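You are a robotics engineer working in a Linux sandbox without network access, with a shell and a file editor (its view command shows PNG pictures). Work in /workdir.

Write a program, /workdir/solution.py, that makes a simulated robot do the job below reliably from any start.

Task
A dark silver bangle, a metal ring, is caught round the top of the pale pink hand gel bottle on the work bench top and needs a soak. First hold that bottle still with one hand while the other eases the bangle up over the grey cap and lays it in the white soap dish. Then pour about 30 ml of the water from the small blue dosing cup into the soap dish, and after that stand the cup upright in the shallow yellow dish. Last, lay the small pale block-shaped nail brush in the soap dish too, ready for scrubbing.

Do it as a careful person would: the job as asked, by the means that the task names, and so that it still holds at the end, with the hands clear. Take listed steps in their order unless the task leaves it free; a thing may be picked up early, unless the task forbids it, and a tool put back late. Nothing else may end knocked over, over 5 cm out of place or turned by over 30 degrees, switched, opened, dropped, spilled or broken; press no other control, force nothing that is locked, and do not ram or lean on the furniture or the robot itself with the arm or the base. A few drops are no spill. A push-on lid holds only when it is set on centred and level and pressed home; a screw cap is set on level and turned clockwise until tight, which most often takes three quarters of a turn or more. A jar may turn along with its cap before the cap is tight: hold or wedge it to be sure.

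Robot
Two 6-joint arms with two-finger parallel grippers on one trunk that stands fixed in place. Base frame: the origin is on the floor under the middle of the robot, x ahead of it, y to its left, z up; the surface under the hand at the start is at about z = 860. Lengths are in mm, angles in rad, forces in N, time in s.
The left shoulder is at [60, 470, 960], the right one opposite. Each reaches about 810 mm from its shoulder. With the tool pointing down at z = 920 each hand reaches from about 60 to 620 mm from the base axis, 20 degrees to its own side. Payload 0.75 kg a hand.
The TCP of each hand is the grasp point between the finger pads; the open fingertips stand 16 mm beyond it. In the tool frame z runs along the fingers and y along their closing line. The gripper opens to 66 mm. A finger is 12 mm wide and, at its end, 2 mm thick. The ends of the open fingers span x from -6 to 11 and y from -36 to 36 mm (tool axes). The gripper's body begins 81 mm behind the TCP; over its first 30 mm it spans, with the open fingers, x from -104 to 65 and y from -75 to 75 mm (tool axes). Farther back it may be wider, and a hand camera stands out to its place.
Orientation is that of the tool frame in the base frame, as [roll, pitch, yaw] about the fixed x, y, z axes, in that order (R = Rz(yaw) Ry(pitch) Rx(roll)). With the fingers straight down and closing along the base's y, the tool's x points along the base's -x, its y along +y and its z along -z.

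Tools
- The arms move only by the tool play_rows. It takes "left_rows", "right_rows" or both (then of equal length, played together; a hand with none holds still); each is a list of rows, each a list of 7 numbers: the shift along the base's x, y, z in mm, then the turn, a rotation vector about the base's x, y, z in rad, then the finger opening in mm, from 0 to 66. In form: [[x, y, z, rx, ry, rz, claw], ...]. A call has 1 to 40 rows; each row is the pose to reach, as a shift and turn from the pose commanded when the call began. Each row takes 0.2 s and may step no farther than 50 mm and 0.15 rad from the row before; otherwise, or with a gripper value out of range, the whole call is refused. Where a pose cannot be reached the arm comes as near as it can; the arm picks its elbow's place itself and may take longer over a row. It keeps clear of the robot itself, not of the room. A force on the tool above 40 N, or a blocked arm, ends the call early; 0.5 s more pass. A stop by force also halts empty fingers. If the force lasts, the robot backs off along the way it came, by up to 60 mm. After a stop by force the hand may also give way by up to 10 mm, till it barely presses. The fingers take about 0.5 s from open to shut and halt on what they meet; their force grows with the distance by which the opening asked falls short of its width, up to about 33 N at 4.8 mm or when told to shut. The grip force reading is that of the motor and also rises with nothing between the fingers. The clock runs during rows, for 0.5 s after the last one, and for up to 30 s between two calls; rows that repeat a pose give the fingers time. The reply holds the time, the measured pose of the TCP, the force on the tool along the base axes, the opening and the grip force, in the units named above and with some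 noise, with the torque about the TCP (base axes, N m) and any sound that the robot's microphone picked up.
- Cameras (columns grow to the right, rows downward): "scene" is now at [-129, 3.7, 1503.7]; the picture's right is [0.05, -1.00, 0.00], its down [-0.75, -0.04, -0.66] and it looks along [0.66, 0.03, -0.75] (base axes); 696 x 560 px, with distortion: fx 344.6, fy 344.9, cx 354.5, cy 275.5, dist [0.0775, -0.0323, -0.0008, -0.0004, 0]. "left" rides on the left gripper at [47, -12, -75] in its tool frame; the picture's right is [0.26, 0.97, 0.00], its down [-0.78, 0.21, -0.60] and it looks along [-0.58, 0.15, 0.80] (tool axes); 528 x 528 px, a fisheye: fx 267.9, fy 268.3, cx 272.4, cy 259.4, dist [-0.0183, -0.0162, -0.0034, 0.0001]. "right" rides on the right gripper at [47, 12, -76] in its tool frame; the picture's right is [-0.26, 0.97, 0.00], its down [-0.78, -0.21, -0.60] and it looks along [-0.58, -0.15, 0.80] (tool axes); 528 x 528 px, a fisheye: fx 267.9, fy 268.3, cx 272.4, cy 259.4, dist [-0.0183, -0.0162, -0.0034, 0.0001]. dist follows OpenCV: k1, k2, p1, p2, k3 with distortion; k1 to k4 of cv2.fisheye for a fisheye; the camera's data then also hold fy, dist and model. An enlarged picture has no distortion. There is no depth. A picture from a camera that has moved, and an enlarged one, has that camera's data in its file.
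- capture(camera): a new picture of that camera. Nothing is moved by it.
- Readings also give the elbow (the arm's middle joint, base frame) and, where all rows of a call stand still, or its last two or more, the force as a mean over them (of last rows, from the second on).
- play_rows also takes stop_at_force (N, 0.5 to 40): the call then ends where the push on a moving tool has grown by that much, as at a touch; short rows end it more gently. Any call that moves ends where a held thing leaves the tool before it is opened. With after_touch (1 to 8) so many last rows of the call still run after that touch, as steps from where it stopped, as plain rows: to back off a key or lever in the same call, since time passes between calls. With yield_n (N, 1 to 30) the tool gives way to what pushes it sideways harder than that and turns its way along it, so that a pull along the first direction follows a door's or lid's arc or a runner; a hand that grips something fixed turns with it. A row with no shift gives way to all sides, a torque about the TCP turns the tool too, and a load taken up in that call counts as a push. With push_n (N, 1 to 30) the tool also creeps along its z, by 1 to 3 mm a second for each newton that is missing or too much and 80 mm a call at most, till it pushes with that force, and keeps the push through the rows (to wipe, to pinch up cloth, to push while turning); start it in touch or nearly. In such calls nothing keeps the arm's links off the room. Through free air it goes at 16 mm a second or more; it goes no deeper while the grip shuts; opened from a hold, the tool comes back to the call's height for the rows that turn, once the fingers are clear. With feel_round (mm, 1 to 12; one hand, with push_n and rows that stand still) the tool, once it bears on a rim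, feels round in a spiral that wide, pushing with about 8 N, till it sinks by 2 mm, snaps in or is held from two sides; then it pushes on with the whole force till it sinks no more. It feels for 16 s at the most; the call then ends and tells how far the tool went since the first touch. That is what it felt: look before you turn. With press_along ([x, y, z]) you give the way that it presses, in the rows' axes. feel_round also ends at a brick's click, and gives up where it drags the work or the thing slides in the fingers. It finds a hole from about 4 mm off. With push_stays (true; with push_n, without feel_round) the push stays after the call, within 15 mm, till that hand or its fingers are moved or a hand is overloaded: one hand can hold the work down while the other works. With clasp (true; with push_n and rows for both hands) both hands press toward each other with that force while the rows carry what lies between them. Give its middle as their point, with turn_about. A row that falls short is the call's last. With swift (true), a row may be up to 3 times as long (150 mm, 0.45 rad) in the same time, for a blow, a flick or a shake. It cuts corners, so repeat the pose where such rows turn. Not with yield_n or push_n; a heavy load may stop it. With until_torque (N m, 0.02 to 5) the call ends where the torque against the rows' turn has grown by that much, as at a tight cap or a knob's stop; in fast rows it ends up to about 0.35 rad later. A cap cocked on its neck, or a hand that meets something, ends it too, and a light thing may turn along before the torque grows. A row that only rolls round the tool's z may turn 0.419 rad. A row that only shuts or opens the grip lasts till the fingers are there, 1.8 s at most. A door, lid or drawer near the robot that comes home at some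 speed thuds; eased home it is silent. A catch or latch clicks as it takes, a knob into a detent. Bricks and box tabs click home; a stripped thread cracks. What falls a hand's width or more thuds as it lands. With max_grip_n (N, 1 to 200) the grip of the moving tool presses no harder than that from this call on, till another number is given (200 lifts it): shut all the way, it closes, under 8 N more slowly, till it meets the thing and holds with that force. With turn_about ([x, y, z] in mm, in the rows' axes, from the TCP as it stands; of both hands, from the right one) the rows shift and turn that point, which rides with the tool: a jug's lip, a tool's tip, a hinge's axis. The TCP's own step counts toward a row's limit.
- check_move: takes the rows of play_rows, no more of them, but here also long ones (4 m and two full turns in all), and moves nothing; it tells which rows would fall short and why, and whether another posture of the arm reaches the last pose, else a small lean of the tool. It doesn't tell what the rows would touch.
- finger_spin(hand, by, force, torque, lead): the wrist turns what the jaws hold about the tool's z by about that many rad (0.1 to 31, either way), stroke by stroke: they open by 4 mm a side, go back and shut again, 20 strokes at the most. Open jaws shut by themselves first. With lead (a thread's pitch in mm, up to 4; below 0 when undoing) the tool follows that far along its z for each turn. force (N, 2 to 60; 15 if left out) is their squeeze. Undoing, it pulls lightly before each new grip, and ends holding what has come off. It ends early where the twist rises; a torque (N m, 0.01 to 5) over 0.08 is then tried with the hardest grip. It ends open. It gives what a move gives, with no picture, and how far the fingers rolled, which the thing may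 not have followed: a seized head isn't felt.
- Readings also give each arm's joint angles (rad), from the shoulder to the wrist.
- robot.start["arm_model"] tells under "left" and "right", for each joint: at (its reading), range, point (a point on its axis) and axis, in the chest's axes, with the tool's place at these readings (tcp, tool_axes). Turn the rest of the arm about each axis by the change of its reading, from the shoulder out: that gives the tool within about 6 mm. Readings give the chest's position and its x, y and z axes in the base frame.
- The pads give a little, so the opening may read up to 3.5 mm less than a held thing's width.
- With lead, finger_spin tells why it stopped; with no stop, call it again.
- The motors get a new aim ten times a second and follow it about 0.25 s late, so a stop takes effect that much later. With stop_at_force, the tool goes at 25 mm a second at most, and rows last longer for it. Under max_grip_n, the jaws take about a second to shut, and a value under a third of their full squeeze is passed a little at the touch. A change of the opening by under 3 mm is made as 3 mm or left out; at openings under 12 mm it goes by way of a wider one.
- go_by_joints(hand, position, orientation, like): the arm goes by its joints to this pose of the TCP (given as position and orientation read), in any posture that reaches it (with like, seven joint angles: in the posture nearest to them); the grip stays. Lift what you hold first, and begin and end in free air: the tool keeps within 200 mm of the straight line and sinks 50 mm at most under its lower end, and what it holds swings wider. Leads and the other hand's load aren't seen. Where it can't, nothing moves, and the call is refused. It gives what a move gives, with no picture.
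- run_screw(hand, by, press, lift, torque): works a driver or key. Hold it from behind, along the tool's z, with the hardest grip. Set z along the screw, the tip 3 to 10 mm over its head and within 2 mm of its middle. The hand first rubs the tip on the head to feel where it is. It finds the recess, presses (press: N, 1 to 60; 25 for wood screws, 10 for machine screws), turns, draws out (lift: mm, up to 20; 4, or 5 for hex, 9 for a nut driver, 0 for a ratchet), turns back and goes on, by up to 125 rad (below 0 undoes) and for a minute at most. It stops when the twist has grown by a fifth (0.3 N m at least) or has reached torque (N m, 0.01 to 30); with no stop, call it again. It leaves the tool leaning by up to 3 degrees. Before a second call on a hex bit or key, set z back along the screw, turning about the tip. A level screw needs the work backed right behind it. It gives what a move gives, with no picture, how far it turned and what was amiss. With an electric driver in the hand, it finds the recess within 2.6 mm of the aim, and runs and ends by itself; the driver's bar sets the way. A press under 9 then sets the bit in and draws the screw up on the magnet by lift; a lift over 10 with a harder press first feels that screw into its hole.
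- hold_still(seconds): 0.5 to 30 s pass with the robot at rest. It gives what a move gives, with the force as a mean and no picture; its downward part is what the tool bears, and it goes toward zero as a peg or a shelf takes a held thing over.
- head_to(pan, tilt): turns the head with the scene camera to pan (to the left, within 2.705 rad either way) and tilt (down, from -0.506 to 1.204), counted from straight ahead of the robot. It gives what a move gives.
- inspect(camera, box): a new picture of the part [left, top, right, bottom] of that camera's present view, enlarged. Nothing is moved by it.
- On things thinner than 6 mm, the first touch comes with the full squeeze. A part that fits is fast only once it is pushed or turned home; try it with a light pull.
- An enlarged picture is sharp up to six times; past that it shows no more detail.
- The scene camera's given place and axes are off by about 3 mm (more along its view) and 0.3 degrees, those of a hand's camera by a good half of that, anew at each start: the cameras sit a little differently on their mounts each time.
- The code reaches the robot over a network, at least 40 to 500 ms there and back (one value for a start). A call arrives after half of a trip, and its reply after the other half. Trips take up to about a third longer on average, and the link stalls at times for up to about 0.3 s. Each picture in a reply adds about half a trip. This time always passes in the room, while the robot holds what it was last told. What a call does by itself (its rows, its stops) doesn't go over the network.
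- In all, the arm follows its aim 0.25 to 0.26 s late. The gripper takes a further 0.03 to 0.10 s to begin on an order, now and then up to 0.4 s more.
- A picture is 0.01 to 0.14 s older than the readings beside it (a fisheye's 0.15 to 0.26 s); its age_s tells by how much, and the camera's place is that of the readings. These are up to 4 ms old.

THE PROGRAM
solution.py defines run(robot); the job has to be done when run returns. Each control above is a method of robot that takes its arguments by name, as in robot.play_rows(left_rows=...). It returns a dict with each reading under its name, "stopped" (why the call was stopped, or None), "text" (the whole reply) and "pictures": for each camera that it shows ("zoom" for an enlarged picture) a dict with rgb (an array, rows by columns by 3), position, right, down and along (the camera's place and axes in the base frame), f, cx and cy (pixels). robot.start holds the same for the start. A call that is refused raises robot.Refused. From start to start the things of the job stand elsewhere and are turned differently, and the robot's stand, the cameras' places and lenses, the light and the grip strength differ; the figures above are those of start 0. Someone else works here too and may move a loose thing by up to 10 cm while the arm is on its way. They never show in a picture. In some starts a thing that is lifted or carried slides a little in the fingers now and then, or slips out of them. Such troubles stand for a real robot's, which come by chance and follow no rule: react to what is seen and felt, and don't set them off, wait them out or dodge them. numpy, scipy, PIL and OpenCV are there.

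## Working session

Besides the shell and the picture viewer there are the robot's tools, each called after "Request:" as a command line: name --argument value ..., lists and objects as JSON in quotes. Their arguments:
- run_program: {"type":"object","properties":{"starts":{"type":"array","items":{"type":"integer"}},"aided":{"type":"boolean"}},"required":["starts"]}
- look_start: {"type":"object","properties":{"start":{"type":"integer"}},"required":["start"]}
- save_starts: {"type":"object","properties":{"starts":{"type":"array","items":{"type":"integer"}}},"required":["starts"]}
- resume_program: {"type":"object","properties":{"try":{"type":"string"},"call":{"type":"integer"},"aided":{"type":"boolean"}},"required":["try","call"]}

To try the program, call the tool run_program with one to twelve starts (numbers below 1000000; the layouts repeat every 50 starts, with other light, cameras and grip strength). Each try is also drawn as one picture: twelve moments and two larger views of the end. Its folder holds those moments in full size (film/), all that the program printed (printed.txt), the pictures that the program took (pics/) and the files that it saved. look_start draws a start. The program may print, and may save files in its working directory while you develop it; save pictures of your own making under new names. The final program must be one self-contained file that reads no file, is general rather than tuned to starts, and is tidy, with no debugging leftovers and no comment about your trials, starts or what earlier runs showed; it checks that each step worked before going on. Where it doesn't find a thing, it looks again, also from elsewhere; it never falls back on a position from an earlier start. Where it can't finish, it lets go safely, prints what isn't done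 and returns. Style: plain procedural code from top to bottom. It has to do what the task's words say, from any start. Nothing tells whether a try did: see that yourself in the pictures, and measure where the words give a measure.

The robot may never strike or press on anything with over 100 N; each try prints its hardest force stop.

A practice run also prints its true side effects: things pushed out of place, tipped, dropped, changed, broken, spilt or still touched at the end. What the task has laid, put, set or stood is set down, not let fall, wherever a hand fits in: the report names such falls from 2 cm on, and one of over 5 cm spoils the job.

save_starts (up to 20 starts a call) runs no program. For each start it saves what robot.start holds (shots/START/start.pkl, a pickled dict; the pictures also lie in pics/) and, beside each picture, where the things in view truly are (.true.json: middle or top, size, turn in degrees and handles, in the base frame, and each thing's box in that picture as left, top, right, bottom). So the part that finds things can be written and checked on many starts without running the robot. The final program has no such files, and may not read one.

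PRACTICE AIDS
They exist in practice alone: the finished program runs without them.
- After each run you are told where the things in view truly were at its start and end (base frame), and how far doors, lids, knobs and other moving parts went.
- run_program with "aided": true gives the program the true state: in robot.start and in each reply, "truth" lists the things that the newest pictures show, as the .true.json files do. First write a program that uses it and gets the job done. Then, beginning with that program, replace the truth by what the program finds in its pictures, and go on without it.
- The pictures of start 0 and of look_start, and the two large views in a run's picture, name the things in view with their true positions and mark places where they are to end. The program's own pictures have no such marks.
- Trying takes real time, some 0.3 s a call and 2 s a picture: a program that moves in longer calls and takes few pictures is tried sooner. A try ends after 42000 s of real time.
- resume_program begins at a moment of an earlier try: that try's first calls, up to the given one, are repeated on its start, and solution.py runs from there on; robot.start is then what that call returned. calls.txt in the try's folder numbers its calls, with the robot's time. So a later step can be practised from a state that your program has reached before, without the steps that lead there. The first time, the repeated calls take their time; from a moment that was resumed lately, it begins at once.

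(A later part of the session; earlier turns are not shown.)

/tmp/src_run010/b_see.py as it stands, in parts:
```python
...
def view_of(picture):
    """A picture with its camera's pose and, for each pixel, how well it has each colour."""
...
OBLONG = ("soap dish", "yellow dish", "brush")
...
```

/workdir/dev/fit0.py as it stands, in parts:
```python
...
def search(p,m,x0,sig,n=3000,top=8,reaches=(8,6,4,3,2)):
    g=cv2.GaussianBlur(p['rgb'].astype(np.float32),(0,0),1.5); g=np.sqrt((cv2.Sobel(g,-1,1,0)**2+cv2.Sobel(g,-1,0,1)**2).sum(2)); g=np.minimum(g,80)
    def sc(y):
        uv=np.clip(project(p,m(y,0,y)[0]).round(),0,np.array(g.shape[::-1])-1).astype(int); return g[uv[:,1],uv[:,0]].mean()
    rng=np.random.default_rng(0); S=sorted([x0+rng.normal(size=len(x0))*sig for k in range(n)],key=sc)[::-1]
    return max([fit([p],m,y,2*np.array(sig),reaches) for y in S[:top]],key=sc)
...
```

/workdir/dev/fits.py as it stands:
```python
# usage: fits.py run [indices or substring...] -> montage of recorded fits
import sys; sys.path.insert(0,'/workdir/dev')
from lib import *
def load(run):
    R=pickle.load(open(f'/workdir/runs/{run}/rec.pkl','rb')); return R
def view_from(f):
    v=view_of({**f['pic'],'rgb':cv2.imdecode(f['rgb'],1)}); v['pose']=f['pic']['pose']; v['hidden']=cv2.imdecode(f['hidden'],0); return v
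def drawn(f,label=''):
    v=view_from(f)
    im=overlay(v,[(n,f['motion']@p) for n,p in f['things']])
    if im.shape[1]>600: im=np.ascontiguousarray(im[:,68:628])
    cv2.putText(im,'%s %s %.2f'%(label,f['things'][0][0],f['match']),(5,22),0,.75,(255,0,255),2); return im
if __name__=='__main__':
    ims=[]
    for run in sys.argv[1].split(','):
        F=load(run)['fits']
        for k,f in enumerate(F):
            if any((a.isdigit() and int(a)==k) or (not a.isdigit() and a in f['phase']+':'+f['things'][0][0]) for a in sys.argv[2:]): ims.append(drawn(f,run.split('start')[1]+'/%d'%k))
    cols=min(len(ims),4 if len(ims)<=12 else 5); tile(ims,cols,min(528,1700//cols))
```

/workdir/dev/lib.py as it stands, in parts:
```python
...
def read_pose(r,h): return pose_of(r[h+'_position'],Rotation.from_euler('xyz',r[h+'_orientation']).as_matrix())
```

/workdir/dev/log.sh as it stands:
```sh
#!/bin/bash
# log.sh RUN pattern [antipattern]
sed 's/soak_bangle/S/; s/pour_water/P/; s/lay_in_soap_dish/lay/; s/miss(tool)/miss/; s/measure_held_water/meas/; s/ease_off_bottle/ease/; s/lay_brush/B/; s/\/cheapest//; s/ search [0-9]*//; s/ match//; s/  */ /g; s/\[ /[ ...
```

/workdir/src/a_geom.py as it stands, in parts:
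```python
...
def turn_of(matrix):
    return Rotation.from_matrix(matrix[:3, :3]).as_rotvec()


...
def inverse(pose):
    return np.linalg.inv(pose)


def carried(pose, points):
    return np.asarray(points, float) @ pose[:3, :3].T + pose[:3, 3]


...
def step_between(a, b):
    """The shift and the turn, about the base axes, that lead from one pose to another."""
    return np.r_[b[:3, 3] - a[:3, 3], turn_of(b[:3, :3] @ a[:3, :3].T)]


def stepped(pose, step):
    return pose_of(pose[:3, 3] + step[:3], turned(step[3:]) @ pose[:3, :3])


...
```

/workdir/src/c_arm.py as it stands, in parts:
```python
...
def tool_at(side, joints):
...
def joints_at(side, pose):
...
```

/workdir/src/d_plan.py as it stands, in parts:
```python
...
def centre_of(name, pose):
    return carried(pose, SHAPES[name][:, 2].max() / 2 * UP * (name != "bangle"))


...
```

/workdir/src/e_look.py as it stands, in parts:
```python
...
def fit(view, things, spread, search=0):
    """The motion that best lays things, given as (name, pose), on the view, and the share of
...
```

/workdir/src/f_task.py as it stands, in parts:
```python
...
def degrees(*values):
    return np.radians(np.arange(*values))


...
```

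View /workdir/view/a.png

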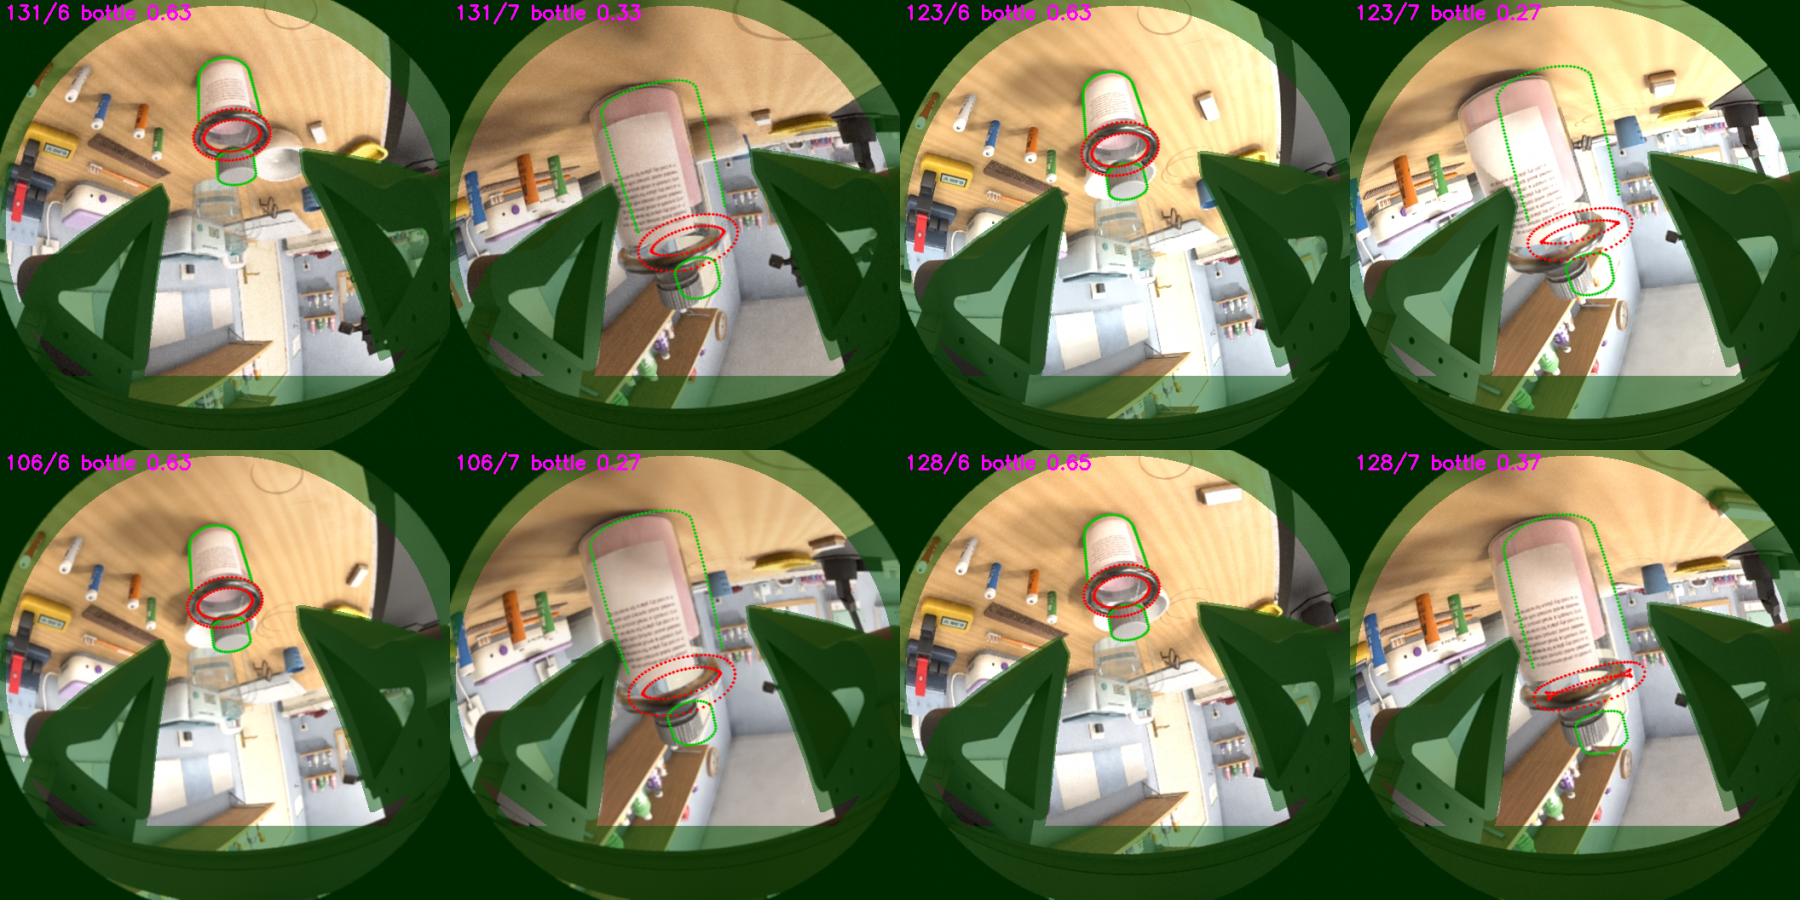

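```bash
cd /workdir && python - <<'E'
import sys; sys.path.insert(0,'/workdir/dev')
from fits import *
for run in (131,123,106,128,101,114,137,121):
    R=load(f'011_start{run}'); F=[(k,f) for k,f in enumerate(R['fits']) if 'hold_bottle/look' in f['phase']]
    for k,f in F[:2]:
        v=view_from(f); m,q=fit(v,f['things'],f['spread'],36); c=centre_of(*f['things'][0])
        tool=f['pic']['pose']@inverse([g for g in R['fits'] if 0] or np.eye(4)) 
        st=pickle.load(open('/workdir/shots/0/start.pkl','rb')); mount=inverse(read_pose(st,'right'))@view_of(st['pictures']['right'])['pose']
        t=f['pic']['pose']@inverse(mount)
        print(run,k,'search %.0f'%f['search'],'%.2f->%.2f'%(f['match'],q),(carried(m,c)-c).round(0),np.degrees(turn_of(m)).round(1),'q',np.degrees(joints_at('right',t)).round(0))
E
dev/log.sh 011_start123 '.' 'survey/|plan.*rise|THINGS' | head -12
```

```text
131 6 search 28 0.63->0.63 [-9.  6.  5.] [5.  4.8 0. ] q [-29.   1.  99. -33.  55.  53.]
131 7 search 16 0.33->0.58 [21. -5. 13.] [1.6 0.2 0. ] q [ -26.   16.  123. -112.   44.  138.]
123 6 search 28 0.63->0.63 [10.  9. 19.] [ 6.7 -0.8  0. ] q [-14.  -6. 107. -38.  63.  67.]
123 7 search 17 0.27->0.56 [ 25. -13.   2.] [-9.   1.2 -0. ] q [ -10.   10.  131. -100.   54.  139.]
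106 6 search 28 0.63->0.63 [ 4. 15. 18.] [7.1 0.8 0. ] q [-12.  -6. 107. -39.  64.  69.]
106 7 search 17 0.27->0.48 [ 18. -12.   0.] [-4.7  1.5  0. ] q [ -8.  11. 131. -98.  55. 138.]
128 6 search 28 0.65->0.65 [6. 5. 9.] [ 3.9 -0.8  0. ] q [-30.  -0. 100. -32.  54.  52.]
128 7 search 17 0.37->0.52 [16. -6.  1.] [-1.  -0.3  0. ] q [ -27.   15.  125. -113.   43.  139.]
101 6 search 28 0.63->0.63 [ 9.  4. -1.] [ 1.1 -0.8  0. ] q [-19.   3.  96. -36.  62.  61.]
101 7 search 16 0.50->0.50 [4. 4. 4.] [ 0.3 -0.  -0. ] q [ -16.   18.  120. -102.   50.  135.]
114 6 search 27 0.65->0.65 [-7. -0. -8.] [-0.6 -0.3  0. ] q [-19.   8.  92. -37.  61.  61.]
114 7 search 16 0.62->0.62 [-5.  8.  5.] [0.5 0.4 0. ] q [ -16.   19.  116. -100.   49.  131.]
137 6 search 28 0.61->0.61 [ 5.  4. 13.] [ 5.  -1.4  0. ] q [-14.  -5. 106. -39.  63.  67.]
137 7 search 17 0.48->0.48 [ 11. -10.  -5.] [-1.7  1.   0. ] q [-10.  11. 129. -99.  54. 137.]
121 6 search 28 0.64->0.64 [0. 4. 2.] [2.3 0.4 0. ] q [-19.   6.  92. -36.  62.  60.]
121 7 search 16 0.49->0.49 [2. 2. 0.] [ 0.1  1.6 -0. ] q [ -16.   19.  117. -101.   50.  133.]
 8.3 #10 plan S/hold_bottle r cost 1.1 az 70 lean 68 reach 329
 8.3 #10 plan S/hold_bottle/lookout r cost 0.8 az 70 lean 68 reach 409
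 16.0 #11 move S/hold_bottle/travel r to [407.9 -270. 200. ] miss [2.4 -0.9 4.2] 1.0deg w 66.1 F [-8.9 -3.8 -2.4]
 16.0 #12 FIT 6 S/hold_bottle/look bottle 0.63 d [10.2 9.3 18.5] rot [6.7 -0.8 0. ]
 16.0 #12 err r [-6.8 2.3 -10.6] [-5.7 1.1 1. ]
 20.1 #13 move S/hold_bottle r to [421.3 -243.1 73.7] miss [-0.1 2.7 -0.3] 0.5deg w 66.1 F [2.6 1. 6.4]
 20.1 #14 FIT 7 S/hold_bottle/look bottle 0.27 d [10.5 -0.3 2. ] rot [-2.8 2.2 0. ]
 20.1 #14 PRINT Setback: the right hand does not see the bottle where it was
 21.4 #15 CLAW step_back/release r 66.0 None -> 66.1 grip 0.1
 22.9 #16 move step_back/release r to [403.9 -281.6 90.5] miss [-0.5 -0.5 1.1] 0.4deg w 66.1 F [12. 2. -7.]
 29.0 #23 plan S/hold_bottle r cost 1.1 az 70 lean 68 reach 330
 29.0 #23 plan S/hold_bottle/lookout r cost 0.8 az 70 lean 68 reach 409
```

```bash
cd /workdir && cat > dev/looks.py <<'E'
import sys,re,glob,collections,numpy as np
rows=collections.defaultdict(list)
for r in sorted(sum([glob.glob(f'/workdir/runs/{a}_*') for a in sys.argv[1:]],[])):
    n=collections.Counter(); last=None
    for l in open(r+'/log.txt'):
        if 'lookout' in l or 'PRINT' in l: n.clear()
        m=re.search(r'FIT (\d+) (\S+)/look (.+) match ([\d.]+) d \[(.*)\] rot \[(.*)\]',l)
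        if m:
            key=m[2].split('/')[0][:5]+'/'+m[2].split('/')[-1][:10]+' '+m[3]; n[key]+=1
            rows[key+' %d'%n[key]].append((np.linalg.norm(np.array(m[5].split(),float)),np.linalg.norm(np.array(m[6].split(),float)),float(m[4]),r.split('start')[1]+'/'+m[1]))
for k,v in rows.items():
    d=sorted(x[0] for x in v); a=sorted(x[1] for x in v); q=sorted((x[2],x[3]) for x in v)
    print('%-34s n%2d d med %2.0f top %s  rot med %.0f max %.0f  match med %.2f low %s'%(k,len(v),np.median(d),[round(x) for x in d[-3:]],np.median(a),a[-1],q[len(q)//2][0],' '.join('%.2f(%s)'%x for x in q[:2])))
E
python dev/looks.py 010 011; for s in 101 108 113 114 121 137 138 140; do grep -E 'hold_bottle/look' runs/011_start$s/log.txt | sed -E 's/.* d (\[.*\]) rot (\[.*\]).*/\1\2/; s/  */ /g' | tr '\n' ' '; echo $s; done
```

```text
soak_/hold_bottl bottle 1          n28 d med  5 top [14, 23, 24]  rot med 2 max 7  match med 0.65 low 0.54(106/34) 0.56(123/48)
soak_/hold_bottl bottle 2          n28 d med 13 top [15, 16, 17]  rot med 3 max 10  match med 0.46 low 0.27(106/21) 0.27(106/7)
soak_/ease_off_b bangle 1          n14 d med 13 top [16, 17, 18]  rot med 3 max 6  match med 0.62 low 0.57(2/8) 0.59(106/36)
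soak_/ease_off_b bangle 2          n14 d med  5 top [6, 7, 10]  rot med 1 max 2  match med 0.57 low 0.52(137/9) 0.53(114/9)
soak_/ease_off_b bangle 3          n14 d med  4 top [5, 6, 6]  rot med 1 max 2  match med 0.64 low 0.56(106/38) 0.59(140/10)
soak_/lay_in_soa soap dish 1       n15 d med 13 top [21, 30, 33]  rot med 4 max 7  match med 0.92 low 0.22(106/41) 0.88(2/13)
soak_/lay_in_soa soap dish 2       n14 d med  4 top [4, 5, 5]  rot med 2 max 4  match med 0.86 low 0.75(138/15) 0.76(137/15)
pour_/take_cup cup 1               n14 d med  9 top [13, 14, 20]  rot med 3 max 5  match med 0.63 low 0.54(106/69) 0.57(121/31)
pour_/take_cup cup 2               n14 d med 13 top [19, 19, 23]  rot med 2 max 5  match med 0.74 low 0.65(1/36) 0.66(2/34)
pour_/pour soap dish 1             n27 d med 10 top [20, 21, 27]  rot med 2 max 6  match med 0.92 low 0.90(1/65) 0.91(106/73)
pour_/pour soap dish 2             n27 d med  3 top [7, 7, 9]  rot med 2 max 4  match med 0.93 low 0.80(137/36) 0.83(13/53)
stand/stand_cup yellow dish 1      n14 d med 11 top [20, 22, 23]  rot med 3 max 8  match med 0.98 low 0.77(137/39) 0.95(2/63)
stand/stand_cup yellow dish 2      n14 d med  5 top [8, 8, 12]  rot med 2 max 3  match med 0.92 low 0.56(128/69) 0.83(106/80)
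lay_b/take_brush brush 1           n18 d med 26 top [34, 39, 39]  rot med 3 max 9  match med 0.95 low 0.06(121/160) 0.07(121/196)
lay_b/take_brush brush 2           n14 d med  6 top [12, 12, 15]  rot med 3 max 9  match med 0.97 low 0.91(128/81) 0.95(106/92)
lay_b/lay_in_soa soap dish 1       n14 d med  7 top [11, 11, 11]  rot med 4 max 8  match med 0.94 low 0.87(106/95) 0.87(113/59)
lay_b/lay_in_soa soap dish 2       n14 d med  5 top [6, 7, 8]  rot med 3 max 9  match med 0.92 low 0.81(106/97) 0.84(140/58)
lay_b/lay_in_soa soap dish 3       n 3 d med  2 top [1, 2, 3]  rot med 3 max 3  match med 0.93 low 0.84(106/99) 0.93(13/92)
soak_/lay_in_soa soap dish 3       n 3 d med  2 top [1, 2, 6]  rot med 3 max 4  match med 0.82 low 0.75(138/17) 0.82(1/17)
stand/stand_cup yellow dish 3      n 1 d med  3 top [3]  rot med 2 max 2  match med 0.81 low 0.81(121/49)
 8.3 #10 plan soak_bangle/hold_bottle/lookout r cost 0.8 az 70 lean 68 reach 455 [ 8.7 4.3 -0.8][ 1.1 -0.8 0. ] [4. 4.5 3.7][ 0.3 -0. -0. ] 101
 7.2 #10 plan soak_bangle/hold_bottle/lookout r cost 0.8 az 70 lean 68 reach 479 [-1.6 0.9 1.2][ 1.5 -1.4 -0. ] [10.4 1.4 8. ][ 0.4 -2.1 -0. ] 108
 7.8 #10 plan soak_bangle/hold_bottle/lookout r cost 0.8 az 70 lean 68 reach 446 [ 2.3 1.9 -2.8][1.3 1. 0. ] [ 8.6 5.8 10.6][ 1.7 -0.9 -0. ] 113
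 7.5 #10 plan soak_bangle/hold_bottle/lookout r cost 0.8 az 70 lean 68 reach 465 [-6.7 -0.5 -8.4][-0.6 -0.3 0. ] [-4.8 8.2 4.7][0.5 0.4 0. ] 114
 8.9 #10 plan soak_bangle/hold_bottle/lookout r cost 0.8 az 70 lean 68 reach 462 [0.1 3.8 2. ][2.3 0.4 0. ] [1.5 1.6 0.4][ 0.1 1.6 -0. ] 121
 8.2 #10 plan soak_bangle/hold_bottle/lookout r cost 0.8 az 70 lean 68 reach 415 [ 4.7 4.1 12.9][ 5. -1.4 0. ] [ 11. -10.2 -5.2][-1.7 1. 0. ] 137
 7.5 #10 plan soak_bangle/hold_bottle/lookout r cost 0.8 az 70 lean 68 reach 465 [-7.9 2.2 -1.8][1.3 0.4 0. ] [4.6 5. 7.3][ 0.3 -0.6 -0. ] 138
 7.6 #10 plan soak_bangle/hold_bottle/lookout r cost 0.8 az 70 lean 68 reach 448 [0.5 8.8 5.4][3.1 0.1 0. ] [11.1 -1.8 6. ][-0.3 -0.3 -0. ] 140
```

```bash
cd /workdir && cat > dev/errdata.py <<'E'
import sys,re; sys.path.insert(0,'/workdir/dev')
from fits import *
import os
D={}
for run in sorted(os.path.basename(r) for a in sys.argv[1:] for r in glob.glob(f'/workdir/runs/{a}_*')):
    F=load(run)['fits']; err={'l':np.zeros(6),'r':np.zeros(6)}; eye={}; k=None
    st=pickle.load(open('/workdir/shots/0/start.pkl','rb'))
    for l in open(f'/workdir/runs/{run}/log.txt'):
        m=re.search(r'FIT (\d+) \S+/look ',l)
        if m: k=int(m[1])
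        m=re.search(r'err ([lr]) \[(.*)\] \[(.*)\]',l)
        if m:
            h=m[1]; side={'l':'left','r':'right'}[h]; f=F[k]
            mount=inverse(read_pose(st,side))@view_of(st['pictures'][side])['pose']
            tool=f['pic']['pose']@inverse(mount); read=stepped(tool,-err[h]); true=inverse(f['motion'])@tool
            err[h]=np.r_[np.array(m[2].split(),float),np.radians(np.array(m[3].split(),float))]
            D.setdefault((run,side),[]).append(dict(read=read,meas=step_between(read,true),est=err[h].copy(),centre=centre_of(*f['things'][0]),eye=f['pic']['pose'][:3,3],name=f['things'][0][0],phase=f['phase'],match=f['match']))
pickle.dump(D,open('/workdir/dev/err.pkl','wb')); print(len(D),sum(map(len,D.values())))
E
python dev/errdata.py 010 011 && cat > dev/errfit.py <<'E'
import sys; sys.path.insert(0,'/workdir/dev')
from lib import *
from scipy.optimize import minimize
D=pickle.load(open('/workdir/dev/err.pkl','rb'))
def jac(side,pose):
    q=joints_at(side,pose); p=tool_at(side,q)
    return q,np.stack([step_between(p,tool_at(side,q+1e-4*e))/1e-4 for e in np.eye(6)],1)
S=[]
for (run,side),L in D.items():
    o=[]
    for d in L:
        if d['match']<0.46: continue
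        q,J=jac(side,d['read']); E=np.eye(6); E[:3,3:]=np.cross(d['centre']-d['read'][:3,3],np.eye(3))
        s=d['centre']-d['eye']; R=np.diag([2.5,2.5,1.5,.02,.02,.03 if d['name'] in OBLONG else 9])**2; R[:3,:3]+=np.outer(s,s)*.008**2
        c=d['read'][:3,3]-110*d['read'][:3,2]; tq=-(J[2]+np.cross(J[3:].T,c-d['read'][:3,3])[:,2])
        o.append(dict(q=q,J=J,E=E,y=E@d['meas'],R=R,tq=tq,phase=d['phase'],side=side))
    S.append(o)
def run(p,model,show=False):
    nll=0; res={}
    sj=np.abs(p[:6])*0.01; sp,sr,ell=abs(p[6]),abs(p[7])*.01,abs(p[8])
    for o in S:
        x=np.zeros(12); Q=np.diag(np.r_[[sp]*3,[sr]*3])**2; P=np.zeros((12,12)); P[:6,:6]=np.diag(sj**2)*(model>0); P[6:,6:]=Q; q0=None; last=None
        for d in o:
            if q0 is not None:
                a=np.exp(-np.linalg.norm(d['q']-q0)/ell); F=np.diag([1]*6+[a]*6); x=F@x; P=F@P@F; P[6:,6:]+=(1-a*a)*Q
            q0=d['q']; H=d['E']@np.hstack([d['J'],np.eye(6)])
            mean=0 if model<2 else d['E']@d['J']@(p[9:15]*1e-4*d['tq']+p[15:21]*.01*np.tanh(d['tq']/10))
            r=d['y']-mean-H@x; C=H@P@H.T+d['R']; W=np.linalg.inv(C); nll+=.5*(r@W@r+np.linalg.slogdet(C)[1])
            K=P@H.T@W; x=x+K@r; P=P-K@H@P
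            key=d['phase'].split('/')[0][:5]+d['phase'].split('/')[-2][:8]; res.setdefault(key+('2' if key==last else '1'),[]).append(np.linalg.norm(r[:3])); last=key
    if show: print('  ',' '.join('%s %.0f/%.0f'%(k,np.median(v),max(v)) for k,v in res.items()))
    return nll
for model in (0,1,2):
    p=np.r_[[1.5]*6,6,3,2,np.zeros(12)]; free=np.arange(6,9) if model==0 else np.arange(9) if model==1 else np.arange(21)
    def f(v): q=p.copy(); q[free]=v; return run(q,model)
    r=minimize(f,p[free],method='L-BFGS-B',options=dict(maxiter=25)); p[free]=r.x; print(model,round(r.fun),p.round(1)); run(p,model,True)
E
time python dev/errfit.py
```

```text
30 285
0 -225 [1.5 1.5 1.5 1.5 1.5 1.5 6.  4.2 7.6 0.  0.  0.  0.  0.  0.  0.  0.  0.  0.  0.  0. ]
   soak_hold_bot1 10/24 soak_hold_bot2 5/17 lay_btake_bru1 19/31 lay_btake_bru2 4/10 lay_blay_in_s1 7/12 lay_blay_in_s2 3/6 soak_ease_off1 13/18 soak_ease_off2 5/11 soak_lay_in_s1 12/27 soak_lay_in_s2 3/7 pour_take_cup1 8/19 pour_take_cup2 14/21 pour_pour1 11/19 pour_pour2 3/12 standstand_cu1 7/20 standstand_cu2 5/12
1 -531 [ 1.3  0.   0.1  4.   2.4  3.5  3.4  2.  35.6  0.   0.   0.   0.   0.   0.   0.   0.   0.   0.   0.   0. ]
   soak_hold_bot1 10/24 soak_hold_bot2 4/15 lay_btake_bru1 6/15 lay_btake_bru2 2/5 lay_blay_in_s1 5/9 lay_blay_in_s2 2/6 soak_ease_off1 13/18 soak_ease_off2 3/9 soak_lay_in_s1 10/14 soak_lay_in_s2 4/7 pour_take_cup1 7/11 pour_take_cup2 6/16 pour_pour1 4/6 pour_pour2 2/5 standstand_cu1 3/7 standstand_cu2 2/4
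2 -521 [ 1.5  0.  -0.3  4.5  2.1  4.1  2.7  1.8  8.9  0.  -0.1 -0.1  0.6  0.3  0.   0.   0.8  0.1 -0.4 -0.2  0. ]
   soak_hold_bot1 10/24 soak_hold_bot2 4/15 lay_btake_bru1 6/15 lay_btake_bru2 3/7 lay_blay_in_s1 5/9 lay_blay_in_s2 2/5 soak_ease_off1 12/17 soak_ease_off2 3/9 soak_lay_in_s1 9/13 soak_lay_in_s2 3/7 pour_take_cup1 7/11 pour_take_cup2 4/18 pour_pour1 4/7 pour_pour2 2/6 standstand_cu1 4/8 standstand_cu2 3/5
real	0m11.174s
user	0m16.405s
sys	0m0.044s
```

```bash
cd /workdir; ls; ls src dev runs | head -120; wc -l src/*
```

```text
dev
pics
runs
shots
solution.py
src
start0
view
dev:
band.py
base.py
body.py
build.sh
clut.py
col.py
ctl.py
cuphold.py
dish.py
ed.py
err.pkl
err7.py
errdata.py
errfit.py
explore3.py
explore4.py
explore5.py
fit0.py
fits.py
kin.py
layouts.pkl
lib.py
log.sh
looks.py
m1.py
m2.py
m3.py
m4.py
m5.py
m6.py
mock.py
mont.py
noise.py
pol.py
reach.py
summ.py
sysid.py
t1.py
t10.py
t2.py
t3.py
t4.py
t5.py
t6.py
t7.py
t8.py
t9.py
v7.py
z_rec.py

runs:
004_start0
005_start0
006_start0
006_start4
007_start1
007_start11
007_start13
007_start2
008_start0
009_start3
009_start6
010_start0
010_start1
010_start13
010_start2
011_start101
011_start106
011_start108
011_start113
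011_start114
011_start121
011_start123
011_start128
011_start131
011_start137
011_start138
011_start140

src:
a_geom.py
b_see.py
c_arm.py
d_plan.py
e_look.py
f_task.py
  141 src/a_geom.py
  278 src/b_see.py
  112 src/c_arm.py
  168 src/d_plan.py
  267 src/e_look.py
  442 src/f_task.py
 1408 total
```

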